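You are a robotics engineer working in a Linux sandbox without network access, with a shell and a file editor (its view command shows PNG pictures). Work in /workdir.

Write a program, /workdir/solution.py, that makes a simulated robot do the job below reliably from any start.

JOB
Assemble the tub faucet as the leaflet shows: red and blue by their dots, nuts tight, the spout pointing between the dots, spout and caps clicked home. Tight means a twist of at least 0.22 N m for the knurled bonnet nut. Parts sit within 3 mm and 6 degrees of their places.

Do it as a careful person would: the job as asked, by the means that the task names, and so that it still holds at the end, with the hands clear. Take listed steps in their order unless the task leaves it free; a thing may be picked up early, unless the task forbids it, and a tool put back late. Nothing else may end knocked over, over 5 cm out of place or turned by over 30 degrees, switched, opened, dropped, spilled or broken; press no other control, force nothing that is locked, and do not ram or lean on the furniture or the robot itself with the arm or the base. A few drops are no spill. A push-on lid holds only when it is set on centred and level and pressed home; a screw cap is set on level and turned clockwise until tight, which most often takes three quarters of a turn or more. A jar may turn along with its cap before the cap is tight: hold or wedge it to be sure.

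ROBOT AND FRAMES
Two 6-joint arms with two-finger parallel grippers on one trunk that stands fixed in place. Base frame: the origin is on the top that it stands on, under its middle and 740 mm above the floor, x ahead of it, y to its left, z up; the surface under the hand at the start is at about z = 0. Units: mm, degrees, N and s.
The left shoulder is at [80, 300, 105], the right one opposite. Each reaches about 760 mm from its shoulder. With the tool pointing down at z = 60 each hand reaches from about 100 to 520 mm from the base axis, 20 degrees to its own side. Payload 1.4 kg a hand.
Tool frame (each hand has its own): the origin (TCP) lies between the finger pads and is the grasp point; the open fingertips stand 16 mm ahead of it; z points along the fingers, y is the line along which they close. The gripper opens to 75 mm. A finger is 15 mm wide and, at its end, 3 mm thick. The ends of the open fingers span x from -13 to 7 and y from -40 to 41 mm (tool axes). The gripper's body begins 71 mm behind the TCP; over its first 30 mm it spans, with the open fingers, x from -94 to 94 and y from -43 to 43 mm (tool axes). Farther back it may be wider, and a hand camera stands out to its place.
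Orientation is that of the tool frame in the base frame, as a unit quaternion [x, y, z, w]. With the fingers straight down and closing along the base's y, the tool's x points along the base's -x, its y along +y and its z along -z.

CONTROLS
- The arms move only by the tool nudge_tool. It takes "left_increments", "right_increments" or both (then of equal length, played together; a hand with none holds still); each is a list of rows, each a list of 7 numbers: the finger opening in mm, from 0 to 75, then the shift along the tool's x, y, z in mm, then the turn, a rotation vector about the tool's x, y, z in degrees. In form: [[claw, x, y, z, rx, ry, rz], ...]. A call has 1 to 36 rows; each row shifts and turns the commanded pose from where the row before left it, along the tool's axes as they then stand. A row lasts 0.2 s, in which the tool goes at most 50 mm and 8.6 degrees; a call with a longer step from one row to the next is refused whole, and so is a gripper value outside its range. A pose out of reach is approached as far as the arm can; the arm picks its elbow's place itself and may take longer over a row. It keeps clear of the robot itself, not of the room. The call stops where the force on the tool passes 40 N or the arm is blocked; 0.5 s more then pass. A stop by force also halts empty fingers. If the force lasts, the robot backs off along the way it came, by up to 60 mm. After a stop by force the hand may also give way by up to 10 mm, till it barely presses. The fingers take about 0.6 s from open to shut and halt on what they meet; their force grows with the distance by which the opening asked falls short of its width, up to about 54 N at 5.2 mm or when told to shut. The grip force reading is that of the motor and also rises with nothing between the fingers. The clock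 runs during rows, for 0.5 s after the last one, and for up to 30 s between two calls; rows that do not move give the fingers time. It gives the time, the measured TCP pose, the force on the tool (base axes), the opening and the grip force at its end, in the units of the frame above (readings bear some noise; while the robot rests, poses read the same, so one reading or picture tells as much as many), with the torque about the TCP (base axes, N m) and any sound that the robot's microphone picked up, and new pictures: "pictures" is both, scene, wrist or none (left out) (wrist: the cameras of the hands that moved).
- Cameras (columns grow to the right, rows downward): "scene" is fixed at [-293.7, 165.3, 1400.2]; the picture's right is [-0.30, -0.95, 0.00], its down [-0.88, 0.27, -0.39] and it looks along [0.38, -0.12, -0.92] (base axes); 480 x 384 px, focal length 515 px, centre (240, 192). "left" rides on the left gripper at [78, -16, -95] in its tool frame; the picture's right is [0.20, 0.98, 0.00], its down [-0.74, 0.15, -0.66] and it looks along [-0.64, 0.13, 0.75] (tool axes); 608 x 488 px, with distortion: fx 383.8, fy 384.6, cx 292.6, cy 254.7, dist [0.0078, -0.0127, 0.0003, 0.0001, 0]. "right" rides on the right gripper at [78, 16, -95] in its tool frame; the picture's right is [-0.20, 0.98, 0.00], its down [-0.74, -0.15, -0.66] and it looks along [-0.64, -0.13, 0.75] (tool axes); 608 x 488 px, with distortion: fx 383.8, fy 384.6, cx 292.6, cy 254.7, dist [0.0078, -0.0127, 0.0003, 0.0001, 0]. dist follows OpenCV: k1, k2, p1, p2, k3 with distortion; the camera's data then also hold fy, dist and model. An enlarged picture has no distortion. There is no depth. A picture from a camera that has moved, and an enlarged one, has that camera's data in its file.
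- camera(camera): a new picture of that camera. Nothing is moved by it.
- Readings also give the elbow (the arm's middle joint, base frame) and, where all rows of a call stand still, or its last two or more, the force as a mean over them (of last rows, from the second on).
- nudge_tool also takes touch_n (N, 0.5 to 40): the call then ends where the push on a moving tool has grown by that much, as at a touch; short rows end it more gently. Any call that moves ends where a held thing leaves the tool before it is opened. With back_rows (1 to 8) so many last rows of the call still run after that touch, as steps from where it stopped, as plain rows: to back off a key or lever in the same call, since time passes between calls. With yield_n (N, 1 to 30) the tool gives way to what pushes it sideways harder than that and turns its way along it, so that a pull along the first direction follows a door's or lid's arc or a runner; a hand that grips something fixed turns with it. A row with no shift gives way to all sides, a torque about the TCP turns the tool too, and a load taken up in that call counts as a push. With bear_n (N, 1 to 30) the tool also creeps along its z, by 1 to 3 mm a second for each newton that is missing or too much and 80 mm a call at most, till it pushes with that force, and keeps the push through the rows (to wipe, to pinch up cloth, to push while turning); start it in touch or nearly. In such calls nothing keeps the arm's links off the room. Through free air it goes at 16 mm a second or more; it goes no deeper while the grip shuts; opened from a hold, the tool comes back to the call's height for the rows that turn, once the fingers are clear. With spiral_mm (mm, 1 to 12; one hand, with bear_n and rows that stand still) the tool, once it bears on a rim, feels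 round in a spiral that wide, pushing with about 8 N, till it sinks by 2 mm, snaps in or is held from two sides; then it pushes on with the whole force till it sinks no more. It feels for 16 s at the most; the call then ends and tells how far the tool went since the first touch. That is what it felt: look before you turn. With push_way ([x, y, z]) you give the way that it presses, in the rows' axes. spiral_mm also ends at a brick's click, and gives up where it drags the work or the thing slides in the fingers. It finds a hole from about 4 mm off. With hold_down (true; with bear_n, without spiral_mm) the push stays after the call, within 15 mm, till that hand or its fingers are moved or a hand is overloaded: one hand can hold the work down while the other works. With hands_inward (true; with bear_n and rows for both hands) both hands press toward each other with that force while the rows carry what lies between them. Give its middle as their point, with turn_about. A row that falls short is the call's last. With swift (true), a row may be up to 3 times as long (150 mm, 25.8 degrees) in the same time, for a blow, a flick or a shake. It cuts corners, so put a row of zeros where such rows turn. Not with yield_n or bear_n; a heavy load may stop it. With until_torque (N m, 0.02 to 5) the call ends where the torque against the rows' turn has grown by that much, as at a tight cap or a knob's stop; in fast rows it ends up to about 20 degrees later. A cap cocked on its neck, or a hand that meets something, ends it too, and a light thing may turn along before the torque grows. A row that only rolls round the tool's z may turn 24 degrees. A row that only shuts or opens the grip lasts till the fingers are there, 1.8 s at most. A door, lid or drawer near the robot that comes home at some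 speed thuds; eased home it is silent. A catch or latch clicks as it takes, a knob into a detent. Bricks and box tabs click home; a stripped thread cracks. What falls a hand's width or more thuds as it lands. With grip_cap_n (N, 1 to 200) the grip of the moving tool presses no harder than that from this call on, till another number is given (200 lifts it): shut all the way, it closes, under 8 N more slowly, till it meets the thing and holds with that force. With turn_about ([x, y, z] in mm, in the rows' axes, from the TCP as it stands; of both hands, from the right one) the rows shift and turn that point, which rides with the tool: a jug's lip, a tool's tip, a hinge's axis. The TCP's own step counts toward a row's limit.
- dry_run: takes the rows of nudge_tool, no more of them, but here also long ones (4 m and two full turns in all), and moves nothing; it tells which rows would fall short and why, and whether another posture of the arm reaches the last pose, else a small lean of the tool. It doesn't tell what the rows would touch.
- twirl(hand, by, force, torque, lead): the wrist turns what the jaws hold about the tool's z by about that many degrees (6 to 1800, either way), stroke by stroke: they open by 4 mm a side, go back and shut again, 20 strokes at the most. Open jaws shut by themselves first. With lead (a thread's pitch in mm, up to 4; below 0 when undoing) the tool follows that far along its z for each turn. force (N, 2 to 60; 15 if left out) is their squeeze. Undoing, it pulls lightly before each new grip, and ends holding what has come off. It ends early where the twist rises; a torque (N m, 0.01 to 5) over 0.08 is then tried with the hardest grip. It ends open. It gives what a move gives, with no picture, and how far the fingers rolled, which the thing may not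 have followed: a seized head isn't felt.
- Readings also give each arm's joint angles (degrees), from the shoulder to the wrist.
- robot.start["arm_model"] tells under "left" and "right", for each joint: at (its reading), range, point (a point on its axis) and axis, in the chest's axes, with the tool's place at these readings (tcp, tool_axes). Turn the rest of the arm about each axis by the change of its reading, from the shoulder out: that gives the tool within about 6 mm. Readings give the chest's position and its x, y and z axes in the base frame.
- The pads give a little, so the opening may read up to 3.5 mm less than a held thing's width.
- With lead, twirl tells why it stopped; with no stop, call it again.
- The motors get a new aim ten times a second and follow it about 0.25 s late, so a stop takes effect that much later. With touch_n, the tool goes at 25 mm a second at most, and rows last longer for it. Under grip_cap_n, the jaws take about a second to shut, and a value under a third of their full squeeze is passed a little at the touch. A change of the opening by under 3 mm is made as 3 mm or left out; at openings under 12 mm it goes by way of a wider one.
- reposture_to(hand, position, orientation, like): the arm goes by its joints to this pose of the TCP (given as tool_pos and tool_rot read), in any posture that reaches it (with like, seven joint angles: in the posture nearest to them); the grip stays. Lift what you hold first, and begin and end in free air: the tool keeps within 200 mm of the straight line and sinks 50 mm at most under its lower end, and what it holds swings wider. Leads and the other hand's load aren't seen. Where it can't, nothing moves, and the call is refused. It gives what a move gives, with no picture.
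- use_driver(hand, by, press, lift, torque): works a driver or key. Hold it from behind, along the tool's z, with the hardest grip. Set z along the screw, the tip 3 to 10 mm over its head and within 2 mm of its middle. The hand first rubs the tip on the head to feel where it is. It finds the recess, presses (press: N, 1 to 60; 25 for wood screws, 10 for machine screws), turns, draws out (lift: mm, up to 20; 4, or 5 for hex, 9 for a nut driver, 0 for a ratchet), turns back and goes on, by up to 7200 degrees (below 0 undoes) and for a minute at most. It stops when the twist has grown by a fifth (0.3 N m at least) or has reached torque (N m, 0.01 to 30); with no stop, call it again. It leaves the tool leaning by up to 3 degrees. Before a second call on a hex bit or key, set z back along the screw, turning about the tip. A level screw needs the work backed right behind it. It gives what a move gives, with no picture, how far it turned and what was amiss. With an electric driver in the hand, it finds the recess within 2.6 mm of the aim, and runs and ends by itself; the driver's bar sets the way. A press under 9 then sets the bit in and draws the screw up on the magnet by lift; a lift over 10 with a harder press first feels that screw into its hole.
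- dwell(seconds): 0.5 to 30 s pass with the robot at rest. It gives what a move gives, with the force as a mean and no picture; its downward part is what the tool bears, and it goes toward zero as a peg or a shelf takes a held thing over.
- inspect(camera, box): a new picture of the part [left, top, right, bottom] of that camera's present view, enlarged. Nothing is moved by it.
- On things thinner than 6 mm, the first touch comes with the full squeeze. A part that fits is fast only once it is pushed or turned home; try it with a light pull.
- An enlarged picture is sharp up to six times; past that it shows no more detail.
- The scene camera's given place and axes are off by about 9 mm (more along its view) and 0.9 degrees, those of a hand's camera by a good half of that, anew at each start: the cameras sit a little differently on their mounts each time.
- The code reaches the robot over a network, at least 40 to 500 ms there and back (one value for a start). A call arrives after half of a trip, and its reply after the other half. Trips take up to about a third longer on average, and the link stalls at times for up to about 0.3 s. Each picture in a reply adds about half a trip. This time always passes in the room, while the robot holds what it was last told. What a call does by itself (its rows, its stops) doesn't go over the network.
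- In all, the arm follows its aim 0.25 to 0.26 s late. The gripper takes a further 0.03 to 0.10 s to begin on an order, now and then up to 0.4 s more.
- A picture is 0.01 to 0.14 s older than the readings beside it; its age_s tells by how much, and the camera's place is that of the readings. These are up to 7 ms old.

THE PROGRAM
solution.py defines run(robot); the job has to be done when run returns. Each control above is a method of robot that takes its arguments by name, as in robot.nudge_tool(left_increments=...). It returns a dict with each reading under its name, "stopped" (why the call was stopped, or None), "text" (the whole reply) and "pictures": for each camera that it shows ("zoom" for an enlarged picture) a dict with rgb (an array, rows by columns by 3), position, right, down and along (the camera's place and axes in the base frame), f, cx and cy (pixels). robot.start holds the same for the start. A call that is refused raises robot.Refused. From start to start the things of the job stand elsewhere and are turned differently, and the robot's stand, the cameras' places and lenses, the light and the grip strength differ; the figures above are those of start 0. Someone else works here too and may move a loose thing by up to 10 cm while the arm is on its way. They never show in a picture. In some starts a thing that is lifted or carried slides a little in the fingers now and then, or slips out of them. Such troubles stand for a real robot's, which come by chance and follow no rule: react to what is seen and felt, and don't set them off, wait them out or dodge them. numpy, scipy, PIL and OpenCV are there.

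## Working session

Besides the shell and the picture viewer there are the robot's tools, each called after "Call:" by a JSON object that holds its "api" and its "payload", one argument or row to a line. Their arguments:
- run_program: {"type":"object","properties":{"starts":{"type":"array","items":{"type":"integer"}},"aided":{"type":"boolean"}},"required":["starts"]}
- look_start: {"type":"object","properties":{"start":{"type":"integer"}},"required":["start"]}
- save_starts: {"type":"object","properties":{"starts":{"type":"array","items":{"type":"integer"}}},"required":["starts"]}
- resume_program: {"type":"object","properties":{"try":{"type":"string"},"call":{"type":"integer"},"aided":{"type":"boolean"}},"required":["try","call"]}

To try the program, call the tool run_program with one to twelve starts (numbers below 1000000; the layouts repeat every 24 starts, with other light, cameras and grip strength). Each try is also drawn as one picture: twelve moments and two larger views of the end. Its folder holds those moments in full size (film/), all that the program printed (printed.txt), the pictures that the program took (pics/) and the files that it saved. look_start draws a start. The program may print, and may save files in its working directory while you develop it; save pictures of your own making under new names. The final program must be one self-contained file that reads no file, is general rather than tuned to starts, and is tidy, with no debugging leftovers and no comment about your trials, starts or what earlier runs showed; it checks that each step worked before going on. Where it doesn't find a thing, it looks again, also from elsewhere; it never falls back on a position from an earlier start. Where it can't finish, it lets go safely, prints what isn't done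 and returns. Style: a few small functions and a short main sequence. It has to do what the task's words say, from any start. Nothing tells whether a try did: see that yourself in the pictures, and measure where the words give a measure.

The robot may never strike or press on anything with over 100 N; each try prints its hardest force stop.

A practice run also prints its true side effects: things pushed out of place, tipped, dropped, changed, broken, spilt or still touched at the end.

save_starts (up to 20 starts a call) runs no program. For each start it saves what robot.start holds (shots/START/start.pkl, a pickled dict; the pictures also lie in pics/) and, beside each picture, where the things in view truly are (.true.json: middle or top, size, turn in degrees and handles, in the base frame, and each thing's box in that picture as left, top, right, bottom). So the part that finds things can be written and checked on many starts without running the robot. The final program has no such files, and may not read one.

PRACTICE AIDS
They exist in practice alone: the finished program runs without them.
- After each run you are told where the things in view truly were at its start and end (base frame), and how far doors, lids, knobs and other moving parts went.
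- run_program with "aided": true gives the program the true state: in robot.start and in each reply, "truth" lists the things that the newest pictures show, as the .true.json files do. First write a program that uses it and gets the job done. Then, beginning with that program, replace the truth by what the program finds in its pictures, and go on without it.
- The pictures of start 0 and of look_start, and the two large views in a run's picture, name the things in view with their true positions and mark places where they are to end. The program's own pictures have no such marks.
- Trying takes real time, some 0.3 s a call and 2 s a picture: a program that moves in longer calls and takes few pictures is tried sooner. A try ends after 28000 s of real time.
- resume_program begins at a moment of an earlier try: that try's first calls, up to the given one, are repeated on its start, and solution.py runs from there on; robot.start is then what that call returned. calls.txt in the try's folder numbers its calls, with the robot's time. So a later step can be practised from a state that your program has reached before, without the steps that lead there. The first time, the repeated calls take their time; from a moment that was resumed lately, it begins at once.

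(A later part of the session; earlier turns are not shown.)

```bash
cd /workdir && cat src/67_carry.py src/70_job.py src/80_main.py dev.py
```

```text
# ---------------------------------------------------------------- taking and setting down


def see_hold(arm, view):
    """Measures how the part lies in the fingers, where it may have slid or turned."""
    thing, found = arm.held, []
    shape, tilts = (thing.shape[thing.shape[:, 2] > 45], (0,)) if thing.kind == "spout" else (thing.shape, (0, -10, 10))
    view.room = hand_mask(view, 3, loaded=False)
    for drop, tilt in itertools.product((0, 5, 10, 15), tilts):
        guess = shift(-drop * UP) @ view.tcp @ spin(1, tilt) @ thing.hold
        if thing.kind == "spout":
            pose, agreement = fit(shape, guess, [view], (1, 0.5, 1, 0.3, 0.7, 0.3), (2.5, 1.5, 1, 0.7), view.tcp)
        else:
            pose, agreement = fit(shape, guess, [view], (2.5, 1.5, 2.5, 1, 3, 1), (4, 2.5, 1.5, 1, 0.7), view.tcp)
        found.append((rating(agreement) + 0.07 * (drop == tilt == 0), inv(view.tcp) @ pose))
    thing.rated, hold = best(found)
    thing.hold = hold if thing.rated > (0.45 if thing.kind == "spout" else 0.2) else thing.hold
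    view.load = apply(thing.hold, thing.shape[:, :3])
    view.room = hand_mask(view, 3)
    return view


def check_hold(arm):
    thing = arm.held
    if abs(arm.width - HOLDS[thing.kind][0]) > 4.5:
        thing.lose(arm.tcp() @ thing.hold)
        arm.held = None
        raise Trouble(f"the {thing.name} is not in the fingers")


def confirm(bench, thing, view):
    """Fits a part anew from close by; it is lost if it is not seen there, or better seen beside."""
    rated, pose = settle(thing, thing.pose, [view])
    rivals = []
    if thing.kind in KINDS and not thing.mounted:
        rivals = sightings(thing, hue_shares([view], thing.level), [view], bench.bare(thing) & around(middle(pose), 45))
    if rated < max([0.08] + [other for other, place in rivals if norm(middle(place) - middle(pose)) > 6]):
        thing.lose(thing.pose)
        raise Trouble(f"the {thing.name} is no longer where it was")
    thing.pose = pose


def choose(bench, thing, goal):
    """The arm and the grip to take a part with, and where to set it down on its way to the goal, if at all."""
    for _, arm, way, rest in choices(bench, thing, goal, rise_to(thing))[:200]:
        park(bench, arm.other)
        pose = thing.pose @ way
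        if arm.reaches(backed_off(pose, rise_over(thing), slant_for(thing, thing.pose)), pose):
            return arm, way, rest
    raise Trouble(f"no hand gets hold of the {thing.name}")


def take(bench, arm, thing, way):
    """Shuts the fingers on a part with this grip."""
    slant = slant_for(thing, thing.pose)
    arm.opening = gap_for(thing)
    go(bench, arm, backed_off(thing.pose @ way, rise_over(thing), slant))
    confirm(bench, thing, look(arm))
    glide(arm, backed_off(thing.pose @ way, 2, slant))
    trim(arm, thing.pose @ way, (2, 0, 10), 0.6)
    grip(arm, 0.0)
    thing.hold, thing.pose, arm.held = inv(arm.tcp()) @ thing.pose, None, thing
    check_hold(arm)


def lift(arm):
    glide(arm, backed_off(arm.tcp(), rise_over(arm.held), slant_for(arm.held, arm.tcp() @ arm.held.hold)), 8)
    check_hold(arm)


def best_seat(bench, arm, goals, rise):
    """Of the held part's poses at these goals, the cost and the pose that suit the arm best."""
    thing, goals = arm.held, np.reshape(goals, (-1, 1, 4, 4))
    seats = (goals @ (HEADINGS[:1] if thing.kind == "spout" else HEADINGS)).reshape(-1, 4, 4)
    costs = effort(arm, seats @ inv(thing.hold), rise, gap_for(thing), bench.blocks(), slant_for(thing, seats[0]), 4.0)
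    return costs.min(), seats[costs.argmin()]


def let_go(arm, pose):
    thing = arm.held
    relax(arm)
    grip(arm, gap_for(thing))
    thing.pose, arm.held = pose, None
    glide(arm, backed_off(arm.tcp(), 25, slant_for(thing, pose)))


def set_down(bench, arm, rest):
    """Puts the held part on this rest if the arm gets there, else on another one."""
    thing = arm.held
    cost, seat = best_seat(bench, arm, rest, rise_over(thing)) if rest is not None else (np.inf, None)
    if np.isinf(cost):
        cost, seat = best_seat(bench, arm, rests(bench, thing, goal_of(bench, thing)), rise_over(thing))
    if np.isinf(cost):
        raise Trouble(f"there is no place to set the {thing.name} down")
    if thing is bench.spout:
        seat = thread(bench, arm, seat)
        glide(arm, shift(4.5 * UP) @ seat @ inv(thing.hold), 4)
        return let_go(arm, seat @ shift(1.5 * UP) @ spin(0, 4))
    go(bench, arm, backed_off(seat @ inv(thing.hold), rise_over(thing), 1.0))
    see_hold(arm, look(arm))
    glide(arm, backed_off(seat @ inv(thing.hold), 12, 0.0))
    glide(arm, backed_off(seat @ inv(thing.hold), -1, 0.0))
    let_go(arm, shift((middle(arm.tcp() @ thing.hold) - middle(seat)) * [1, 1, 0]) @ seat)


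def fetch(bench, thing, goal):
    """Gets a part into a hand that can bring it to its goal; returns that arm and the part's pose there."""
    for _ in range(4):
        arm, rest = next((arm for arm in bench.arms if arm.held), None), None
        if arm is None:
            if thing.pose is None:
                search(bench, thing)
            arm, way, rest = choose(bench, thing, goal)
            take(bench, arm, thing, way)
            lift(arm)
        see_hold(arm, look(arm))
        cost, seat = best_seat(bench, arm, goal, rise_to(thing))
        if rest is None and np.isfinite(cost):
            return arm, seat
        set_down(bench, arm, rest)
    raise Trouble(f"no hand can bring the {thing.name} to its place")
# ---------------------------------------------------------------- putting the parts on

# For each part: the height of its seat and of its peg's top, and how deep in the part the peg meets its hole.
FITS = {"cartridge": (50, RIM, 0), "nut": (62, 131, 17), "cover": (DECK, 131, 38), "knob": (87, 131, 0), "cap": (123, 131, 0),
        "flange": (DECK, POST_TOP, 0), "spout": (57, POST_TOP, 0), "button": (169, 177.5, 0)}
SLIDING, CLICKING = ("nut", "cover", "flange"), ("cap", "spout", "button")
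TRIES = ((0, 0), (2.5, 0), (-2.5, 0), (0, 2.5), (0, -2.5), (5, 0), (-5, 0), (3, 3), (-3, -3), (3, -3), (-3, 3))
ASIDE = np.vstack([np.zeros(3)] + [far * HEADINGS[::2, :3, 0] for far in (10, 20, 32, 45)])


def rise_to(thing):
    """How far above its seat a part is brought."""
    low, top, _ = FITS[thing.kind]
    return top - low + (9.0 if thing.kind == "spout" else 16.0)


def goal_of(bench, thing):
    low = FITS[thing.kind][0]
    if thing.kind == "button":
        return bench.spout.pose @ shift((*PIN, low - FITS["spout"][0]))
    return bench.plate.pose @ shift((bench.valves[thing.colour], 0, low) if thing.colour else (*POST, low))


def peg_of(thing):
    """The edges of what a part goes on, in the frame of the part's goal."""
    def above(kind, lowest):
        shape = SHAPES[kind] + np.r_[0, 0, FITS[kind][0], np.zeros(11)]
        return shape[shape[:, 2] > lowest]

    if thing.kind == "button":
        shape = above("spout", 163) - np.r_[PIN, np.zeros(12)]
        shape = shape[norm(shape[:, :2], axis=1) < 8]
    elif thing.kind in ("flange", "spout"):
        shape = post((0, 0))
    elif thing.kind == "cartridge":
        shape = valve((0, 0))
    else:
        shape = above("cartridge", {"nut": RIM, "cover": 80, "knob": 87, "cap": 123}[thing.kind])
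    return shape - np.r_[0, 0, FITS[thing.kind][0], np.zeros(11)]


def lookout(bench, arm, seat, peg):
    """The tool pose over a seat from which the camera sees the top of the peg past the held part."""
    view, thing = see_hold(arm, look(arm)), arm.held
    poses = shift(ASIDE + rise_to(thing) * UP) @ seat @ inv(thing.hold)
    top = apply(seat, peg[peg[:, 2] > peg[:, 2].max() - 12, :3][::5])
    hidden = 1 - view.shows(view.project(apply(view.tcp @ inv(poses), np.vstack([top + 5 * UP, top])))).mean(1)
    costs = effort(arm, shift(-8 * UP) @ poses, 8, gap_for(thing), bench.blocks()) / 4 + norm(ASIDE, axis=1) / 10 + 25 * hidden
    return poses[costs.argmin()]


def sight(bench, arm, seat):
    """Holds the part where the camera sees both it and its peg; returns the seat as seen."""
    thing, peg = arm.held, peg_of(arm.held)
    go(bench, arm, lookout(bench, arm, seat, peg))
    check_hold(arm)
    view, wobble, found = see_hold(arm, look(arm)), 2.5 * (thing.kind == "nut"), []
    for x, y in ((0, 0), (4, 0), (-4, 0), (0, 4), (0, -4)):
        pose, agreement = fit(peg, shift((x, y, 0)) @ seat, [view], (2, 2, 0.7, wobble, wobble, 0), (4, 2.5, 1.5, 1, 0.7))
        found.append((rating(agreement) + 0.07 * (x == y == 0), pose))
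    rated, seen = best(found)
    top = (0, 0, FITS[thing.kind][1] - FITS[thing.kind][0])
    return shift((apply(seen, top) - apply(seat, top)) * [1, 1, 0] * (rated > 0.25)) @ seat


def height_over(arm, seat):
    return (arm.tcp() @ arm.held.hold)[2, 3] - seat[2, 3]


def depth_in(arm, seat):
    """How far the held part is on its peg; what the hand gives under its push is left out."""
    low, top, hollow = FITS[arm.held.kind]
    return top - low - hollow - height_over(arm, seat) - 0.12 * arm.force


def enter(arm, seat):
    """Tries to bring the held part onto its peg; True if it is well on it."""
    thing, (low, top, hollow) = arm.held, FITS[arm.held.kind]
    mouth, entry = apply(thing.hold, (0, 0, hollow)), top - low - hollow

    def at(height):
        return shift(height * UP) @ seat @ inv(thing.hold)

    if height_over(arm, seat) > entry + 7:
        glide(arm, at(height_over(arm, seat)))
    glide(arm, at(entry + 5))
    trim(arm, at(entry + 3.5), mouth, 1.5)
    for height in (entry - 1, entry - 6):
        creep(arm, at(height), mouth)
    for force in (7, 12, 17, 22, 27):
        if depth_in(arm, seat) > 3.5 or thing.clicked or (force > 7 and depth_in(arm, seat) < 1):
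            break
        bear(arm, at(height_over(arm, seat) - 1.5), mouth, -force * UP)
    return depth_in(arm, seat) > 3.5 or thing.clicked


def thread(bench, arm, seat):
    """Brings the held part onto its peg, feeling round for it if need be; returns the seat that it has found."""
    thing, seat = arm.held, sight(bench, arm, seat)
    ahead = unit((arm.tcp() @ arm.mount - seat)[:3, 3] * [1, 1, 0])
    for forth, aside in TRIES:
        tried = shift(forth * ahead + aside * np.cross(UP, ahead)) @ seat
        if enter(arm, tried):
            return tried
        glide(arm, shift((depth_in(arm, tried) + 9) * UP) @ arm.tcp())
        check_hold(arm)
        see_hold(arm, look(arm))
    bench.doubt = True
    raise Trouble(f"the {thing.name} does not go onto its peg")


def push_home(arm, seat):
    """Pushes the held part down its peg, ever harder where it sticks, till it clicks or stands firm on its seat."""
    thing, force, firm = arm.held, 6.0, 0
    mouth, pose = apply(thing.hold, (0, 0, FITS[thing.kind][2])), seat @ inv(thing.hold)
    way = unit(seat[:3, 3] - apply(pose, (2, 0, 6))) if thing.kind == "spout" else -UP
    if thing.kind in SLIDING:
        glide(arm, pose, 4)
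    if thing.kind == "spout":
        glide(arm, shift(min(5, height_over(arm, seat)) * UP) @ pose, 4)
        trim(arm, shift(height_over(arm, seat) * UP) @ pose, mouth)
    for _ in range(40):
        before = height_over(arm, seat)
        bear(arm, shift((before - 1.5) * UP) @ pose, mouth, force * way)
        height = height_over(arm, seat)
        firm += height < 2.5 and thing.kind not in CLICKING
        if thing.clicked or firm and (thing.kind in SLIDING or firm > 2 or height < -3):
            return
        stuck = firm or before - height < 1.0
        if norm((apply(arm.tcp(), mouth) - seat[:3, 3])[:2]) > 7 or height < -8 or stuck and (arm.force > 34 or force > 50):
            break
        force += 4.5 * bool(stuck)
    raise Trouble(f"the {thing.name} does not go home")


def see_seated(arm, thing, goal):
    """Checks in a picture that a part stands on its seat."""
    view = look(arm)
    fits = [fit(thing.shape, shift(z * UP) @ goal, [view], (0.7, 0.7, 3, 0, 0, 0), (3, 2, 1.5, 1)) for z in (0, 4, 8, 13, 20)]
    rated, pose = best([(rating(agreement), pose) for pose, agreement in fits])
    if rated < 0.12 or pose[2, 3] - goal[2, 3] > 4.5:
        thing.pose = pose
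        raise Trouble(f"the {thing.name} is not seen on its seat")


def put_on(bench, thing):
    """Puts a part on its peg and pushes it home; one that is on but not home is gripped anew."""
    if bench.doubt:
        find_plate_again(bench)
    goal, again = goal_of(bench, thing), thing.mounted
    if thing.clicked:
        return
    if again:
        arm, way, _ = choose(bench, thing, goal)
        take(bench, arm, thing, way)
        seat = goal
    else:
        arm, seat = fetch(bench, thing, goal)
        seat = thread(bench, arm, seat)
    if not thing.clicked:
        push_home(arm, seat)
    thing.mounted = True
    let_go(arm, goal)
    if not thing.clicked and not again:
        see_seated(arm, thing, goal)


def stroke_for(bench, nut):
    """The arm and the tool poses, in clockwise order and 5 degrees apart, of the longest turn that the nut can be given."""
    (poses, costs), found = grips(nut), []
    for arm in bench.arms:
        free = effort(arm, nut.pose @ poses, 12, gap_for(nut), bench.blocks()) < 11
        for row, first in zip(*np.nonzero(free & ~np.roll(free, -1, 1))):
            count = min(15, free[row, (first - np.arange(len(HEADINGS))) % len(HEADINGS)].argmin())
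            found.append((count - 3 * costs[row], arm, nut.pose @ spin(2, -np.arange(0, 12 * count - 11, 5.0)) @ poses[row, first]))
    if not found:
        raise Trouble(f"no hand can turn the {nut.name}")
    return best(found)[1:]


def screw(arm, nut, poses):
    """Grips the nut and turns it through these poses; returns how far it went if it came to a stop, else None."""
    trim(arm, poses[0], apply(inv(poses[0]) @ nut.pose, (0, 0, HOLDS["nut"][1])), 1.0, 2)
    grip(arm, 0.0)
    if abs(arm.width - HOLDS["nut"][0]) > 4.5:
        raise Trouble(f"the fingers have missed the {nut.name}")
    for first in range(1, len(poses), 3):
        follow(arm, arm.joints_for(poses[first:first + 3]))
        nut.turned += 5 * len(poses[first:first + 3])
        if abs(arm.torque) > 0.32:
            return 5 * first


def tighten(bench, nut):
    """Turns a nut stroke by stroke, till it also stands against a fresh grip."""
    (arm, stroke), stopped = stroke_for(bench, nut), False
    arm.opening = gap_for(nut)
    go(bench, arm, shift(12 * UP) @ stroke[0])
    glide(arm, stroke[0])
    while nut.turned < 2500:
        poses = shift(-min(nut.turned / 270, 4) * UP) @ stroke
        stop = screw(arm, nut, poses)
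        relax(arm)
        grip(arm, gap_for(nut))
        if stopped and stop is not None and stop < 30:
            return glide(arm, shift(15 * UP) @ arm.tcp())
        stopped = stop is not None
        reached = norm(step_between(poses, arm.tcp())[:, 3:], axis=1).argmin()
        follow(arm, arm.joints_for(poses[reached::-1]))
    raise Trouble(f"the {nut.name} does not get tight")
# ---------------------------------------------------------------- the job


def back_off(bench, arm):
    """After a trouble: leaves a part that is on its peg there, and lifts the hand and what else it holds clear."""
    arm.resync()
    thing, rise = arm.held, 30.0
    if thing and not thing.clicked and abs(arm.width - HOLDS[thing.kind][0]) > 4.5:
        thing.lose(arm.tcp() @ thing.hold)
        arm.held = None
    if arm.held:
        goal = goal_of(bench, thing)
        over = (arm.tcp() @ thing.hold - goal)[:3, 3]
        if thing.clicked or thing.kind != "spout" and norm(over[:2]) < 10 and depth_in(arm, goal) > 3.5:
            thing.mounted = True
            return let_go(arm, shift(max(over[2], 0) * (not thing.clicked) * UP) @ goal)
        thing.mounted, rise = False, rise_to(thing) - over[2] if norm(over[:2]) < 25 else rise
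    elif arm.opening == 0:
        grip(arm, float(np.clip(arm.width + 20, 40, 75)))
    if rise > 0 and clearance(arm, arm.q[None], hand_balls(arm.hand, arm.opening), bench.blocks(), 40.0)[0] < 35:
        glide(arm, shift(rise * UP) @ arm.tcp())


def attempt(bench, step, *things):
    """Tries a step till it has worked; False if it won't."""
    for _ in range(6):
        try:
            step(bench, *things)
            return True
        except (Trouble, bench.robot.Refused) as trouble:
            print("trouble:", trouble)
        for arm in bench.arms:
            with contextlib.suppress(Trouble, bench.robot.Refused):
                back_off(bench, arm)
    return False


def retire(bench):
    """Sets down what a hand still holds, and takes both hands clear."""
    for arm in bench.arms:
        if arm.held:
            set_down(bench, arm, None)
    for arm in sorted(bench.arms, key=lambda arm: arm.tcp()[2, 3]):
        park(bench, arm)


def run(robot):
    bench = Bench(robot)
    steps = [("find the parts", find_things)]
    for thing in bench.parts:
        steps.append((f"put the {thing.name} on", put_on, thing))
        steps += [(f"tighten the {thing.name}", tighten, thing)] * (thing.kind == "nut")
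    while steps and attempt(bench, *steps[0][1:]):
        steps.pop(0)
    attempt(bench, retire)
    print("Not done: " + ", ".join(step[0] for step in steps) if steps else "The faucet is assembled.")
import pickle,time,os,traceback,resource,builtins
np.set_printoptions(precision=1,suppress=True,linewidth=200)
def log(*a): builtins.print(*a,file=open('log.txt','a'))
def print(*a): log('##',*a);builtins.print(*a) if 'rouble' not in str(a[0]) else None
class Spy:
    def __init__(s,r): s.r=r;s.start=r.start;s.Refused=r.Refused;s.n=0;s.truth={};s.now=[];s.t=0;s.see(r.start)
    def see(s,o):
        s.t=o.get('time',s.t)
        if o.get('truth'): s.now=o['truth']
        for t in o.get('truth') or []: s.truth[(t['name'],tuple(t['centre']))]=t
    def __getattr__(s,k):
        def f(**kw):
            try: o=getattr(s.r,k)(**kw)
            except s.Refused as e: log('   ! REFUSED',s.n,k,e);raise
            s.n+=1;s.see(o)
            odd=[l for l in o['text'].split('\n') if not l.startswith(('left_','right_','time','chest','taken','left joints','right joints')) and 'every row is in' not in l]
            if odd: log('   !',s.n,k,str(odd)[:260])
            return o
        return f
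KIND={'valve cartridge':'cartridge','valve cover':'cover','crystal knob':'knob','spout flange':'flange','knurled bonnet nut':'nut','index cap':'cap','diverter button':'button','arched spout':'spout','spout holder':'holder','faucet deck plate':'plate'}
def state(a,tag,want=None):
    r=a.reply;T=a.tcp();P=T@a.held.hold if a.held else T
    log(f'  [{a.robot.n}] {tag}',P[:3,3],'' if want is None else f'miss {P[:3,3]-want[:3,3]}','F',r[a.hand+'_wrist_force'],r[a.hand+'_wrist_torque'][2],'w',a.width)
def near_truth(rb,kind,p,pool=None):
    c=[t for t in (pool or rb.now) if KIND.get(t['name'])==kind]
    if not c: return None
    t=min(c,key=lambda t:norm(np.array(t['centre'])-p));return t['centre'],t['foot_top_z'],t['tilt'],t['yaw']
def tilt_of(P): return round(float(np.degrees(np.arccos(np.clip(P[2,2],-1,1)))),1)
def yaw_of(P): return round(float(np.degrees(np.arctan2(P[1,0],P[0,0]))),1)
def plain(o): return {k:v for k,v in vars(o).items() if k not in('robot','other','held','reply','shape')}
def save(b,tag):
    rb=b.robot
    pickle.dump((rb.n,b.calibration.guess,[plain(a) for a in b.arms],[plain(t) for t in b.things],{k:getattr(b,k) for k in('fixed','table','valves','eyes','doubt')},[a.held and b.things.index(a.held) for a in b.arms]),open(f'{tag}.pkl','wb'));log('SAVED',tag,rb.n,'t',rb.t,'cpu',round(time.process_time()),'MB',resource.getrusage(0).ru_maxrss//1024)
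def restore(rb,f):
    start=rb.start;rb.start=pickle.load(open('/workdir/shots/0/start.pkl','rb'));b=Bench(rb);rb.start=start
    rb.n,b.calibration.guess,A,T,D,H=pickle.load(open(f,'rb'));vars(b).update(D)
    for o,d in zip(b.arms+b.things,A+T): vars(o).update(d)
    for a,h in zip(b.arms,H): a.held=None if h is None else b.things[h]
    return b
def after(name):
    def deco(g):
        f=globals()[name]
        def w(*a,**k):
            r=f(*a,**k);g(r,*a,**k);return r
        globals()[name]=w
    return deco
def keep(tag,v,a,**k):
    d={x:y for x,y in vars(v).items() if x not in('arm','rgb','room','hues')};d['png']=cv2.imencode('.jpg',v.rgb,[1,97,cv2.IMWRITE_JPEG_SAMPLING_FACTOR,cv2.IMWRITE_JPEG_SAMPLING_FACTOR_444])[1];d.update(k);d['tint']=a.tint;d['truth']=a.robot.now
    os.makedirs('views',exist_ok=True);pickle.dump(d,open(f'views/{a.robot.n:04d}_{tag}.pkl','wb'))
def centre_of(th,P): return apply(P,(0,-57.5,60) if th.kind=='spout' else (0,0,getattr(th,'height',0)/2))
@after('see_hold')
def _(r,a,v):
    P=v.tcp@a.held.hold;c=centre_of(a.held,P);t=near_truth(a.robot,a.held.kind,c);keep('hold_'+a.held.kind,v,a,part=P,kind=a.held.kind)
    log(f'  [{a.robot.n}] inhand {a.held.rated:.2f}',c,'tilt',tilt_of(P),'tcp in part',inv(a.held.hold)[2,3].round(1),'w',a.width,'' if t is None else f'err {c-t[0]} true tilt {t[2]}')
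@after('choose')
def _(r,b,th,goal): log(' plan',th.name,r[0].hand,'lean',np.degrees(np.arctan2(-r[1][2,0],-r[1][2,2])).round(),'at',th.pose[:3,3],'relay',None if r[2] is None else (r[2][:2,3],yaw_of(inv(goal)@r[2])))
@after('sight')
def _(r,b,a,seat): log('  sight',r[:3,3],'moved',(r-seat)[:2,3],'aside',((a.tcp()@a.held.hold)-seat)[:2,3],'rated',np.round(FITTED[-5:],2).tolist())
FITTED=[]
@after('fit')
def _(r,*a,**k): FITTED.append(rating(r[1]));del FITTED[:-5]
@after('enter')
def _(r,a,seat): state(a,f'enter {r} depth {depth_in(a,seat):.1f}',seat)
@after('bear')
def _(r,a,pose,pt,push): state(a,f'bear {norm(push):.0f}',pose@a.held.hold if a.held else pose)
@after('let_go')
def _(r,a,pose):
    v=look(a);th=[t for t in BENCH.things if t.pose is pose][0];keep('left_'+th.kind,v,a,part=pose,kind=th.kind)
    log('  left',th.kind,centre_of(th,pose),yaw_of(pose),'truth',near_truth(a.robot,th.kind,centre_of(th,pose)))
@after('stroke_for')
def _(r,*a): log(' stroke',r[0].hand,'lean',180-tilt_of(r[1][0]),'span',5*len(r[1])-5)
@after('screw')
def _(r,a,nut,poses): log(f'  [{a.robot.n}] screw',r,nut.turned,'torque',a.torque,'most',max(TORQUES[:-1],default=0),'F',round(a.force),'w',a.width);TORQUES.clear()
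TORQUES=[]
@after('follow')
def _(r,a,*x,**k):
    if a.opening==0 and not a.held: TORQUES.append(abs(a.torque))
_confirm=confirm
def confirm(b,th,v):
    old=th.pose;keep('rest_'+th.kind,v,v.arm,part=old,kind=th.kind);r,p=settle(th,old,[v]);c=centre_of(th,p);t=near_truth(b.robot,th.kind,c)
    log(f'  [{b.robot.n}] settle {r:.2f} moved',(p-old)[:3,3],yaw_of(inv(old)@p),'' if t is None else f'err {c-t[0]} yaw {yaw_of(p)} {t[3]}');_confirm(b,th,v)
def show(b,things):
    out=''
    for th in things:
        if th.pose is None: out+=f'{th.kind[:3]} NONE ';continue
        c=centre_of(th,th.pose);t=near_truth(b.robot,th.kind,c,list(b.robot.truth.values()))
        out+=f'{th.kind[:3]} {th.rated:.2f}'+('' if t is None else f'/{norm((c-t[0])[:2]):.0f}')+' '
    log(' found',out.replace(' 0.',' .'))
@after('find_all')
def _(r,b,v): show(b,b.things)
@after('search')
def _(r,b,th): show(b,[th])
@after('look_at')
def _(r,b,place,*a):
    log(f'  [{b.robot.n}] looked at',place,[v.arm.hand[0]+str(round(norm(v.eye-place))) for v in r])
    for k,v in enumerate(r): keep(f'look{k}',v,v.arm)
_attempt=attempt
def attempt(b,step,*things):
    global BENCH;BENCH=b;tag='_'.join([step.__name__]+[t.name.replace(' ','_') for t in things]);log('STEP',tag);TORQUES.clear()
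    r=_attempt(b,step,*things);save(b,tag)
    if step is find_things: b.calibration.views.clear();b.calibration.marks.clear();b.calibration.matches.clear()
    return r
_run=run
def run(robot):
    try: _run(Spy(robot))
    except Exception: log(traceback.format_exc());builtins.print('CRASH',traceback.format_exc()[-300:])
```

```bash
cd /workdir && cat src/30_survey.py src/35_find.py; cat tmp/base_dev.py; cat tmp/ed.py; cat tmp/l.sh; cat tmp/d3.py; cat tmp/pl.py
```

```text
# ---------------------------------------------------------------- survey and self-calibration

SURVEY = np.array([[20, -5, 80, 83, 0, 30], [48, -38, 102, 81, 7, 84], [14, -39, 113, 77, -38, 89],
                   [-4, -6, 97, 83, -47, 96], [0, 7, 70, 82, -37, 90], [-64, -37, 106, 81, -47, 103],
                   [25, -30, 105, 70, 10, -20], [46, -5, 105, 73, 67, -89], [17, -25, 96, 81, 43, -106],
                   [11, -20, 118, 80, 51, -103], [-22, -14, 95, 81, 44, -112]], float)


def keypoints(view):
    sift = cv2.SIFT_create(900, contrastThreshold=0.012, enable_precise_upscale=True)
    points, marks = sift.detectAndCompute(cv2.cvtColor(view.rgb, cv2.COLOR_RGB2GRAY), hand_mask(view, 25).astype(np.uint8))
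    if len(points) < 2:
        return np.zeros((2, 3)), np.zeros((2, 128), np.float32)
    return view.rays([p.pt for p in points]) @ view.pose[:3, :3], np.sqrt(marks / marks.sum(1, keepdims=True))


def crossings(poses, first, second, rays_a, rays_b):
    """Where matched rays come closest, by what angle (degrees) they miss, and how unsure that place is."""
    a, b = np.einsum("nij,nj->ni", poses[first, :3, :3], rays_a), np.einsum("nij,nj->ni", poses[second, :3, :3], rays_b)
    eye, line = poses[first, :3, 3], poses[second, :3, 3] - poses[first, :3, 3]
    across = np.cross(a, b)
    sine = np.maximum(norm(across, axis=1), 1e-3)
    far_a, far_b = [(np.cross(line, ray) * across).sum(1) / sine ** 2 for ray in (b, a)]
    points = eye + (a * far_a[:, None] + line + b * far_b[:, None]) / 2
    far = np.hypot(far_a, far_b) + 1e-6
    miss = np.degrees((line * across).sum(1) / sine / far)
    return points, np.where(np.minimum(far_a, far_b) > 60, miss, 20.0), np.radians(far / sine)


class Calibration:
    """Finds the arms' joint offsets, footings and camera mounts from spots seen in two pictures."""

    SPREAD = np.array([0.35, 0.6, 2.7, 1.5, 2.0, 6, 5, 7, 0.35, 0.3, 0.3, 0.7, 0.7, 0.7, 0.17, 0.17, 0.13])

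    def __init__(self, arms):
        self.arms, self.views, self.marks, self.matches = arms, [], [], []
        self.guess = np.zeros(2 * len(self.SPREAD))

    def add(self, view):
        """Matches a view with the earlier ones. A match: both views' numbers, both rays, a weight, a known height."""
        rays, marks = keypoints(view)
        for k, (old_rays, old_marks) in enumerate(self.marks):
            apart = np.sqrt(np.maximum(2 - 2 * marks @ old_marks.T, 0))
            best, two = apart.argmin(1), np.partition(apart, 1, axis=1)
            keep = np.flatnonzero((two[:, 0] < 0.72 * two[:, 1]) & (apart.argmin(0)[best] == np.arange(len(best))))
            keep = keep[np.argsort(two[keep, 0])[:50]] if len(keep) >= 6 else []
            self.matches += [(len(self.views), k, rays[n], old_rays[best[n]], min(1.0, np.sqrt(20 / len(keep))), np.nan) for n in keep]
        self.views.append(view)
        self.marks.append((rays, marks))

    def anchor(self, shape, pose, height):
        """Adds a part that stands on the table as a spot of known height."""
        rays = {}
        for k, view in enumerate(self.views):
            seen, agreement = fit(shape, pose, [view], (4, 4, 0, 0, 0, 0), (3, 2, 1, 1), view.pose)
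            if rating(agreement) > 0.4:
                rays[k] = unit(apply(inv(view.pose) @ seen, (0, 0, height)))
        self.matches += [(i, j, rays[i], rays[j], 1.0, height) for i, j in itertools.combinations(rays, 2)]

    def cameras(self, guess):
        poses = np.zeros((len(self.views), 4, 4))
        for arm, values in zip(self.arms, np.split(guess, 2) * self.SPREAD):
            arm.adjust(values)
            mine = [k for k, view in enumerate(self.views) if view.arm is arm]
            poses[mine] = arm.pose_at(np.array([self.views[k].bent for k in mine])) @ arm.mount
        return poses

    def solve(self, scales):
        """Refines the guess, taking misses of up to about these angles as good; returns the good spots."""
        *rays, weights, known = [np.array(column) for column in zip(*self.matches)]

        def misfit(guess, levels):
            points, miss, unsure = crossings(self.cameras(guess), *rays)
            return np.r_[miss, np.nan_to_num((points[:, 2] - levels) / unsure)]

        for scale in scales:
            points, miss, unsure = crossings(self.cameras(self.guess), *rays)
            good, levels = (abs(miss) < 2 * scale) & (unsure < 25), known.copy()
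            for height in (0.0, BOARD, DECK) if scale < 0.2 else ():
                levels[good & np.isnan(known) & (abs(points[:, 2] - height) < 3)] = height
            now = misfit(self.guess, levels)
            slopes = np.array([misfit(self.guess + 1e-4 * step, levels) - now for step in np.eye(len(self.guess))]) / 1e-4
            start = self.guess.copy()
            for _ in range(6):
                trust = (np.tile(weights, 2) / (2 * scale) / (1 + ((now + (self.guess - start) @ slopes) / scale) ** 2 / 4)) ** 2
                self.guess = start - np.linalg.solve(slopes * trust @ slopes.T + np.eye(len(start)), slopes * trust @ now + start)
        points, miss, unsure = crossings(self.cameras(self.guess), *rays)
        for view in self.views:
            view.place()
        return points[(abs(miss) < 2 * scale) & (unsure < 25)]

    def begin(self, views):
        for view in views:
            self.add(view)
        return self.solve((3.0, 2.0, 1.0, 0.5, 0.25, 0.15, 0.1, 0.08))


def move_both(arms, postures, **options):
    rows = max(arm.count(arm.aim, posture) for arm, posture in zip(arms, postures))
    return play({arm: list(np.linspace(arm.aim, posture, rows + 1)[1:]) + [posture] * 2
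                 for arm, posture in zip(arms, postures)}, **options)


def survey(arms):
    """Raises both hands and looks over the whole table from above."""
    move_both(arms, [arm.q + [0, -15, 0, -4, 0, 0] for arm in arms])
    for arm in arms:
        arm.resync(arm.aim)
        arm.opening = 0.0
    views = []
    for posture in SURVEY:
        reply = move_both(arms, [posture * MIRROR[arm.hand] for arm in arms], pictures="wrist")
        views += [arm.view(reply["pictures"][arm.hand]) for arm in arms]
    return views
# ---------------------------------------------------------------- finding the things

CELL = 3.0
TABLE = np.stack(np.meshgrid(np.arange(-30, 900, CELL), np.arange(-810, 810, CELL), indexing="ij"), -1)
HUES = ("green", "red", "blue", "warm", "grey", "dark")
CHROME = ("grey", "dark", "warm")
# For each round part: its radius, its height, the height at which it is looked for, and its hues.
KINDS = {"cartridge": (11, 81, 18, ()), "nut": (20, 22, 18, ("warm",)), "cover": (26, 41, 39, CHROME),
         "knob": (22.5, 36, 18, ("grey",)), "cap": (9, 14, 9, ()), "flange": (27, 11, 9, CHROME),
         "button": (8.5, 17, 9, ("dark",))}
BOARDS = {"plate": (360, 110, DECK), "holder": (190, 175, BOARD)}
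LEAFLET = (420, 60, 310)


class Thing:
    """A thing of the job. Its pose is that of the middle of its underside, and None while it is held or lost."""

    def __init__(self, kind, colour=None):
        self.kind, self.colour, self.shape = kind, colour, SHAPES[kind]
        self.name = f"{colour} {kind}" if colour else kind
        self.pose, self.hold, self.last, self.rated = None, None, None, 0.0
        self.mounted, self.clicked, self.turned = False, False, 0.0
        if kind in KINDS:
            self.radius, self.height, self.level, hues_of_kind = KINDS[kind]
            self.hues = hues_of_kind or (colour,)

    def lose(self, pose):
        self.pose, self.mounted, self.last = None, False, middle(pose) * [1, 1, 0]


def middle(pose):
    return apply(pose, (0, 0, 10))


def around(place, reach):
    return norm(TABLE - place[:2], axis=-1) < reach


def best(entries):
    return max(entries, key=lambda entry: entry[0])


def tints(rgb):
    """Redness, blueness and brightness, as logarithms."""
    logs = np.log(np.asarray(rgb, np.float32) + 6)
    return logs - logs[..., 1:2] * np.float32([1, 0, 1])


def table_tint(views):
    """The commonest colour at the table's height."""
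    spots = np.insert(TABLE[40:200:6, 100:440:6], 2, 0.0, -1)
    seen = np.vstack([tints(view.sample(pixels)[view.shows(pixels)]) for view in views for pixels in [view.project(spots)]])
    tint = np.median(seen, 0)
    for reach in (0.3, 0.15, 0.08):
        tint = np.median(seen[norm((seen - tint)[:, ::2], axis=1) < reach], 0)
    return tint


def hues(view):
    """For each pixel, the number of its hue, counted from 1; 0 where the hand is."""
    red, bright, blue = np.moveaxis(tints(cv2.GaussianBlur(view.rgb, (0, 0), 0.7)) - view.arm.tint, -1, 0)
    tests = [~view.room, (red > 0.75) & (blue > -0.25), (blue > 0.55) & (red < 0.15), (blue < -0.22) | (red - blue > 0.22),
             (red + blue > 0.16) & (bright < -0.45), red + blue > 0.16]
    return np.select(tests, [0, 2, 3, 4, 6, 5], 1).astype(np.uint8)


def hue_shares(views, height):
    """For each cell of a level plane, the share of the views that see each hue there."""
    votes = np.zeros((len(HUES) + 1,) + TABLE.shape[:2], np.float32)
    for view in views:
        cells = np.array([[0, CELL, TABLE[0, 0, 0]], [CELL, 0, TABLE[0, 0, 1]], [0, 0, height], [0, 0, 1]])
        warp = view.lens @ (inv(view.pose) @ cells)[:3]
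        seen = cv2.warpPerspective(view.hues, warp, TABLE.shape[1::-1], flags=cv2.INTER_NEAREST | cv2.WARP_INVERSE_MAP)
        depth = warp[2, 0] * np.arange(TABLE.shape[1]) + warp[2, 1] * np.arange(TABLE.shape[0])[:, None] + warp[2, 2]
        weight = (depth > 50) * (300 / np.maximum(depth, 200)) ** 2
        for hue in range(1, len(votes)):
            votes[hue] += weight * (seen == hue)
    return dict(zip(HUES, votes[1:] / (votes.sum(0) + 0.05)))


def nearest_views(views, place, count=7):
    showing = [view for view in views if view.shows(view.project(place))]
    return sorted(showing, key=lambda view: norm(view.eye - place))[:count]


def hue_match(thing, pose, views):
    """The share of the part's surface that has the right hue in the views."""
    shape, right, seen = thing.shape[::3], 0, 3
    if thing.hues == CHROME:
        shape = shape[shape[:, 2] > thing.height - 4]
    allowed = np.tile(np.isin(("hand",) + HUES, thing.hues), (len(shape), 1))
    if thing.kind == "cartridge":
        allowed[shape[:, 2] > 26] = np.isin(("hand",) + HUES, "warm")
    for view in views:
        pixels = view.project(apply(pose, shape[:, :3]))
        facing = (unit(apply(inv(pose), view.eye) - shape[:, :3]) * shape[:, 9:12]).sum(1) > 0.3
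        shown = np.flatnonzero(facing & view.shows(pixels))
        column, row = pixels[shown].round().astype(int).T
        right, seen = right + allowed[shown, view.hues[row, column]].sum(), seen + len(shown)
    return right / seen


def peaks(score, count, least):
    spots = np.argwhere((score == ndimage.maximum_filter(score, 9)) & (score > least))
    return sorted(map(tuple, spots), key=lambda spot: -score[spot])[:count]


def contrast(inner, outer, inside, outside):
    """How much of one map lies inside a stencil, times how much of another lies around it."""
    means = [cv2.filter2D(share, -1, np.float32(area / area.sum())) for share, area in ((inner, inside), (outer, outside))]
    return means[0] * means[1]


def stencil(reach):
    steps = np.arange(-int(reach / CELL), int(reach / CELL) + 1) * CELL
    return np.stack(np.meshgrid(steps, steps, indexing="ij"), -1)


def lying(thing, place, heading):
    """The pose of a part on its side, with the middle of its thick end at this place."""
    return shift((*place[:2], thing.radius)) @ spin(2, heading) @ spin(1, 90) @ shift((0, 0, -min(thing.height, 25) / 2))


def settle(thing, pose, views, reaches=(6.0, 4.0, 2.5, 1.5, 1.0)):
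    """Fits a thing that rests on the table; returns how well it fits the better half of the views, and its pose."""
    turns, ratings = thing.kind not in KINDS or pose[2, 2] < 0.5, []
    pose, _ = fit(thing.shape, pose, views, (6, 6, 0.8, 0, 0, 4 * turns), reaches, shift(middle(pose)))
    for view in views:
        seen, agreement = fit(thing.shape, pose, [view], (1.5, 1.5, 0, 0, 0, 0), (2.5, 1.5, 1.0), view.pose)
        ratings.append(rating(agreement) * (hue_match(thing, seen, [view]) if thing.kind in KINDS else 1))
    return np.mean(sorted(ratings + [0.0])[(len(ratings) + 1) // 2:]), pose


def sightings(thing, shares, views, allowed):
    """The places where a round part may be, each as (how well it fits, pose)."""
    share = sum(shares[hue] for hue in thing.hues)
    far = norm(stencil(thing.radius + 14), axis=-1)
    score = contrast(share, shares["green"] + 0.3 * (1 - share), far < thing.radius - 2, far > thing.radius + 3)
    found = []
    for spot in peaks(score * allowed, 7, 0.2):
        poses, near = [shift((*TABLE[spot], 0))], nearest_views(views, np.r_[TABLE[spot], thing.level])
        if thing.kind == "cartridge":
            sideways = [lying(thing, TABLE[spot], heading) for heading in range(0, 360, 8)]
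            poses.append(max(sideways, key=lambda pose: hue_match(thing, pose, near[:4])))
        found += [settle(thing, pose, near) for pose in poses]
    return found


def find_board(thing, views, allowed):
    """The pose of the plate or of the spout's holder: a warm rectangle with the table around it."""
    size, found = BOARDS[thing.kind], []
    cells, shares = stencil(norm(size[:2]) / 2 + 20), hue_shares(views, size[2])
    warm = shares["warm"] * allowed
    for heading in range(0, 180, 5):
        beyond = (abs(cells @ spin(2, heading)[:2, :2]) - np.array(size[:2]) / 2).max(-1)
        score = contrast(warm, 1 - 0.7 * warm - 0.3 * shares["grey"], beyond < 0, abs(beyond - 10) < 8)
        found.append((score.max(), heading, TABLE[np.unravel_index(score.argmax(), score.shape)]))
    _, heading, place = best(found)
    near = nearest_views(views, np.r_[place, 30], 10)
    poses = [shift((*place, 0)) @ spin(2, heading + turn) for turn in range(0, 360, 180 if thing.kind == "plate" else 90)]
    return best([settle(thing, pose, near, (12, 9, 6, 4, 2.5, 1.5, 1.0)) for pose in poses])


def dot_redness(plate, views):
    """How much redder than blue the plate's two dots are."""
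    redness = []
    for dot in apply(plate, [(x, DOTS, DECK) for x in (-VALVE, VALVE)]):
        seen = np.array([tints(view.sample(view.project([[dot]])))[0, 0] - view.arm.tint for view in nearest_views(views, dot)])
        redness.append(np.median(seen[:, 0] - seen[:, 2]) if len(seen) else 0.0)
    return redness


def table_top(views):
    """The cells that lie on the table."""
    patches = ndimage.label(hue_shares(views, 0)["green"] > 0.6)[0]
    cells = np.argwhere(np.bincount(patches[patches > 0])[patches] > 3000)
    return cv2.fillConvexPoly(np.zeros(TABLE.shape[:2], np.uint8), cv2.convexHull(cells[:, ::-1].astype(np.int32)), 1) > 0


def leaflet_pose(spots):
    """The foot of the leaflet's face and how wide it may be, from the plane that most raised spots lie in."""
    high = spots[spots[:, 2] > DECK + 15]
    a, b, c = high[np.random.default_rng(0).integers(len(high), size=(3, 300))]
    normals = unit(np.cross(b - a, c - a) + 1e-9)
    sheet = high[max(abs(((high - a[:, None]) * normals[:, None]).sum(-1)) < 4, key=np.sum)]
    normal = np.linalg.svd(sheet - sheet.mean(0), full_matrices=False)[2][2]
    normal *= np.sign(normal[2])
    face = shift(sheet.mean(0)) @ spin(2, np.degrees(np.arctan2(normal[0], -normal[1]))) @ spin(0, -np.degrees(np.arcsin(normal[2])))
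    first, last = np.sort(apply(inv(face), sheet)[:, 0])[[2, -3]]
    return face @ shift(((first + last) / 2, 0, -face[2, 3] / face[2, 2])), max(2 * LEAFLET[0] - (last - first), LEAFLET[0])
import os,glob,sys
os.environ['OMP_NUM_THREADS']='1';os.environ['OPENBLAS_NUM_THREADS']='1'
import pickle,time,json
for _f in sorted(glob.glob('/workdir/src/*.py')): exec(compile(open(_f).read(),_f,'exec'))
np.set_printoptions(precision=2,suppress=True,linewidth=170)
sys.path.insert(0,'/workdir/tmp')
from mont import mont
class Fake:
    def __init__(s,start): s.start=start
def load_survey(run):
    start,out=pickle.load(open(f'/workdir/runs/{run}/survey.pkl','rb'))
    rb=Fake(start);arms=[Arm(rb,h) for h in BASE];views=[];truth={};arms[0].other,arms[1].other=arms[::-1]
    for t in start.get('truth',[]): truth[(t['name'],tuple(t['centre']))]=t
    for aims,r in out:
        for t in r.get('truth',[]): truth[(t['name'],tuple(t['centre']))]=t
        for a in arms: a.aim=aims[a.hand];a.note(r)
        for a in arms: views.append(a.view(r['pictures'][a.hand]))
    return arms,views,list(truth.values())
def load_dense(run,arms):
    _,V=pickle.load(open(f'/workdir/runs/{run}/views.pkl','rb'));views=[]
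    for h,aim,r in V:
        a=[x for x in arms if x.hand==h][0];a.aim=aim;a.note(r);views.append(a.view(r['pictures'][h]))
    return views
RUNS=(0,1,3,5,6,8,11,13,17,20,22,23)
KIND={'valve cartridge':'cartridge','valve cover':'cover','crystal knob':'knob','spout flange':'flange','knurled bonnet nut':'nut','index cap':'cap','diverter button':'button','arched spout':'spout','spout holder':'holder','faucet deck plate':'plate'}
def true_pose(t):
    T=shift(np.array(t['centre'])*[1,1,0])@spin(2,t['yaw'])
    return T@shift(SEAT) if t['name']=='arched spout' else T
def calibrated(s,fresh=False):
    arms,views,truth=load_survey(f'008_start{s}');c=Calibration(arms);f=f'/workdir/tmp/cal{s}.pkl'
    if fresh or not os.path.exists(f):
        spots=c.begin(views);pickle.dump((c.guess,c.matches,c.marks,spots),open(f,'wb'))
    else:
        c.views=views;c.guess,c.matches,c.marks,spots=pickle.load(open(f,'rb'));c.cameras(c.guess)
        for v in views: v.place()
    return c,spots,truth
def draw(v,shape,pose,im=None,sc=1):
    im=cv2.resize(v.rgb[...,::-1],None,fx=sc,fy=sc,interpolation=cv2.INTER_CUBIC) if im is None else im
    for p in outline(shape,pose,v)[1]: cv2.circle(im,tuple(((p+.5)*sc-.5).round().astype(int)),1 if sc>1 else 0,(0,255,255),-1)
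    return im
def load_close(s,arms):
    import re
    L=[l for l in open(f'/workdir/runs/010_start{s}/log.txt') if not l.startswith(' ')]
    F=sorted(glob.glob(f'/workdir/runs/010_start{s}/pics/*_zoom.png'));views=[]
    for l,f in zip(L,F):
        h='left' if ' left ' in l else 'right';a=[x for x in arms if x.hand==h][0]
        aim,d,_=[np.array(x.split(),float) for x in re.findall(r'\[(.*?)\]',l)]
        n=int(f.split('/')[-1][:3])-1;f=f'/workdir/runs/010_start{s}/pics/{n:03d}_{h}'
        p=json.load(open(f+'.json'));p['rgb']=cv2.imread(f+'.png')[...,::-1];a.aim=aim;a.width=75.;views.append(a.view(p));views[-1].name=l.split(h)[0].strip()
    return views
def rigid(A,B):
    a,b=A.mean(0),B.mean(0);H=(A-a).T@(B-b);T=spin(2,np.degrees(np.arctan2(H[0,1]-H[1,0],H[0,0]+H[1,1])));T[:2,3]=(b-apply(T,a))[:2];return T
def align(views,truth):
    P=[t for t in truth if KIND.get(t['name']) in('cap','nut','cover','flange','button','cartridge','knob') and not t['tilt']]
    T=np.eye(4)
    for r in(16,0,0):
        out=[]
        for t in P:
            S=SHAPES[KIND[t['name']]];p0=T@true_pose(t);vs=sorted([v for v in views if v.shows(v.project(p0[:3,3]))],key=lambda v:norm(v.eye-p0[:3,3]))[:7]
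            if r and KIND[t['name']] not in('cap','nut','cartridge'): continue
            b=max(((rating(a),p) for x in np.arange(-r,r+1,16) for y in np.arange(-r,r+1,16) for p,a in[fit(S,shift([x,y,0])@p0,vs,[10,10,6,0,0,0],(12,9,6,4,2,1.5,1))]),key=lambda t:t[0])
            out.append((t,b[1],b[0],len(vs)))
        A=np.array([true_pose(o[0])[:3,3] for o in out]);B=np.array([o[1][:3,3] for o in out]);k=np.array([o[2]>.25 for o in out])
        for lim in(12,6,4):
            T=rigid(A[k],B[k]);e=B-apply(T,A);k2=k&(norm(e[:,:2],axis=1)<lim);k=k2 if k2.sum()>2 else k
    return T,out,e
_view=Arm.view
def _v(self,picture):
    v=_view(self,picture);v.q=backward(self.hand,picture_pose(picture)@inv(self.given_mount));v.sign=self.aim-v.q;return v
Arm.view=_v
def all_truth(s):
    T={}
    for f in glob.glob(f'/workdir/shots/{s}/pics/*.true.json'):
        for t in json.load(open(f))['things']: T[(t['name'],tuple(t['centre']))]=t
    if s in RUNS:
        st,out=pickle.load(open(f'/workdir/runs/008_start{s}/survey.pkl','rb'))
        for _,r in out:
            for t in r.get('truth',[]): T[(t['name'],tuple(t['centre']))]=t
    return list(T.values())
def run_views(run,pkl='found'):
    rb=Fake(pickle.load(open('/workdir/shots/0/start.pkl','rb')));b=Bench(rb)
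    n,b.calibration.guess,A,T,b.fixed,H=pickle.load(open(f'/workdir/runs/{run}/{pkl}.pkl','rb'))
    for o,d in zip(b.arms+b.things,A+T): vars(o).update(d)
    def get(f,width=60.):
        f=f if '/' in f else f'/workdir/runs/{run}/pics/{f}'
        p=json.load(open(f+'.json'));p['rgb']=cv2.imread(f+'.png')[...,::-1];a=b.arms['right' in f.split('/')[-1]]
        a.aim=backward(a.hand,picture_pose(p)@inv(a.given_mount));a.width=width;v=a.view(p);v.hues=hues(v);v.name=f.split('/')[-1];return v
    return b,get,[f[:-4] for f in sorted(glob.glob(f'/workdir/runs/{run}/pics/*t.png'))]
def crop(v,c,r=80,sc=4,shape=None,pose=None):
    im=cv2.resize(v.rgb[...,::-1],None,fx=sc,fy=sc,interpolation=cv2.INTER_CUBIC)
    if shape is not None: im=draw(v,shape,pose,im,sc)
    x,y=(v.project(c)*sc).astype(int);im=cv2.copyMakeBorder(im,*[r*sc]*4,0);return im[y:y+2*r*sc,x:x+2*r*sc]
class V2(View):
    def __init__(s,f):
        d=pickle.load(open(f,'rb'));s.body=[];vars(s).update(d);s.rgb=cv2.imdecode(d['png'],1);s.room=hand_mask(s,3,False)
        s.arm=type('A',(),{'tint':d['tint']});s.hues=hues(s)
def state_of(run,start,tag):
    b=Bench(Fake(pickle.load(open('/workdir/shots/0/start.pkl','rb'))))
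    n,b.calibration.guess,A,T,D,H=pickle.load(open(f'/workdir/runs/{run}_start{start}/{tag}.pkl','rb'));vars(b).update(D)
    for o,d in zip(b.arms+b.things,A+T): vars(o).update(d)
    for a,h in zip(b.arms,H): a.held=None if h is None else b.things[h]
    return b
def lean_of(g): return round(float(np.degrees(np.arctan2(-g[2,0],-g[2,2]))))
def sub(f,a,b):
    f='/workdir/'+f;s=open(f).read();assert s.count(a)==1,(f,a[:60],s.count(a));open(f,'w').write(s.replace(a,b))
def func(f,name,new):
    """replace top-level def/class `name` by new text"""
    import re
    f='/workdir/'+f;s=open(f).read();m=re.search(r'^(def|class) '+name+r'\b.*?(?=^\S|\Z)',s,re.S|re.M)
    m=re.search(r'^(?:def|class) '+name+r'\b[^\n]*\n(?:(?:[ \t][^\n]*)?\n)*',s,re.M);assert m,(f,name)
    open(f,'w').write((s[:m.start()]+(new.strip('\n')+'\n\n\n' if new.strip() else '')+s[m.end():]).rstrip('\n')+'\n')
#!/bin/bash
# l.sh run start from_pattern to_pattern [grep -v pattern]
sed -n "/$3/,/${4:-zzzz}/p" /workdir/runs/$1_start$2/log.txt | grep -v "SAVED\|${5:-zzzz}" | sed 's/  */ /g; s/\[ /[/g; s/ \]/]/g' | cut -c1-${W:-150}
exec(open('/workdir/tmp/pl.py').read().split("\nif __name__")[0])
def sample(b,th,roll,gap,n=12000):
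    R=np.random.default_rng(0);w,height,tips=HOLDS[th.kind];lean=R.uniform(50,130,n)*R.choice([-1,1],n);hd=R.uniform(-25,25,n)+R.choice([0,180],n);ro=R.uniform(-roll,roll,n)
    z=R.uniform(33,74,n)
    G=spin(2,hd)@shift(z[:,None]*UP)@spin(1,180-lean)@shift((-2,0,tips-17))@spin(2,ro);a=b.arms[0]
    P=th.pose@G;k=P[:,2,2]<-.3;P,lean,hd,ro,z,G=P[k],lean[k],hd[k],ro[k],z[k],G[k]
    e=effort(a,P,rise_over(th),gap,b.blocks(),1.);out=f'roll {roll} gap {gap} n {np.isfinite(e).sum()}: '
    for k in np.argsort(e)[:3]:
        q=a.joints_for(th.pose@G[k]);out+=f'e{e[k]:.0f} lean {lean[k]:.0f} hd {hd[k]:.0f} z {z[k]:.0f} ro {ro[k]:.0f} own {elbow_room(a,q[None],gap)[0]:.0f} J6 {q[5]:.0f} | ' if np.isfinite(e[k]) else ''
    print('  ',out)
b=bench_from(22);th=min([t for t in b.parts if t.kind=='cartridge'],key=lambda t:t.pose[2,2]);print(th.pose.round(2),[t for t in all_truth(22) if t['tilt']>45][:1])
for roll,gap in((0,32),(0,20),(20,32),(40,32),(40,20)): sample(b,th,roll,gap)
exec(open('/workdir/tmp/base_dev.py').read())
def bench_from(s):
    start=pickle.load(open(f'/workdir/shots/{s}/start.pkl','rb'));b=Bench(Fake(start));b.table=np.ones(TABLE.shape[:2],bool);b.valves={'red':-115,'blue':115}
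    if s in(5,22,23,8):
        exec(open('/workdir/tmp/t.py').read().split('\n',1)[1].split('if __name__')[0],globals());f=stock(s);b.table=f.table
    for t in all_truth(s):
        k=KIND.get(t['name'])
        if k:
            th=[x for x in b.things if x.kind==k and x.pose is None][0];th.pose=true_pose(t)
            if t['tilt']>45: th.pose=min([x.pose for x in f.things if x.kind==k],key=lambda p:p[2,2])
        elif t['name']=='leaflet': b.fixed.append(block(true_pose(t)@shift((0,-97,0))@spin(0,-30)@shift((0,30,0)),(450,60,310)))
    if b.holder.pose is None: b.holder.pose=b.spout.pose@inv(shift(SEAT))
    return b
if __name__=='__main__':
  for s in map(int,sys.argv[1:]):
    b=bench_from(s);line=f'{s}: ';t0=time.time()
    for t in b.parts:
        z,top=FITS[t.kind][:2];goal=b.plate.pose@shift((*((b.valves[t.colour],0) if t.colour else np.add(POST,PIN) if t.kind=='button' else POST),z))
        if t.pose is not None:
          line+=t.kind[:3]+' '
          for leg in range(3):
            C=choices(b,t,goal,rise_to(t))
            if not C: line+='FAIL ';break
            c,a,g,spot=C[0];lean=np.degrees(np.arctan2(-g[2,0],-g[2,2]))
            line+=f"{a.hand[0]}{lean:.0f}({c:.0f})"+(f'[y{g[1,3]:.0f}]' if t.kind=='spout' else '')+(' ' if spot is None else f'>{step_between(goal,spot)[5]:.0f}>' if t.kind=='spout' else '>')
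            if spot is None: break
            t.pose=spot
        t.pose=goal
    print(line,round(time.time()-t0))
```

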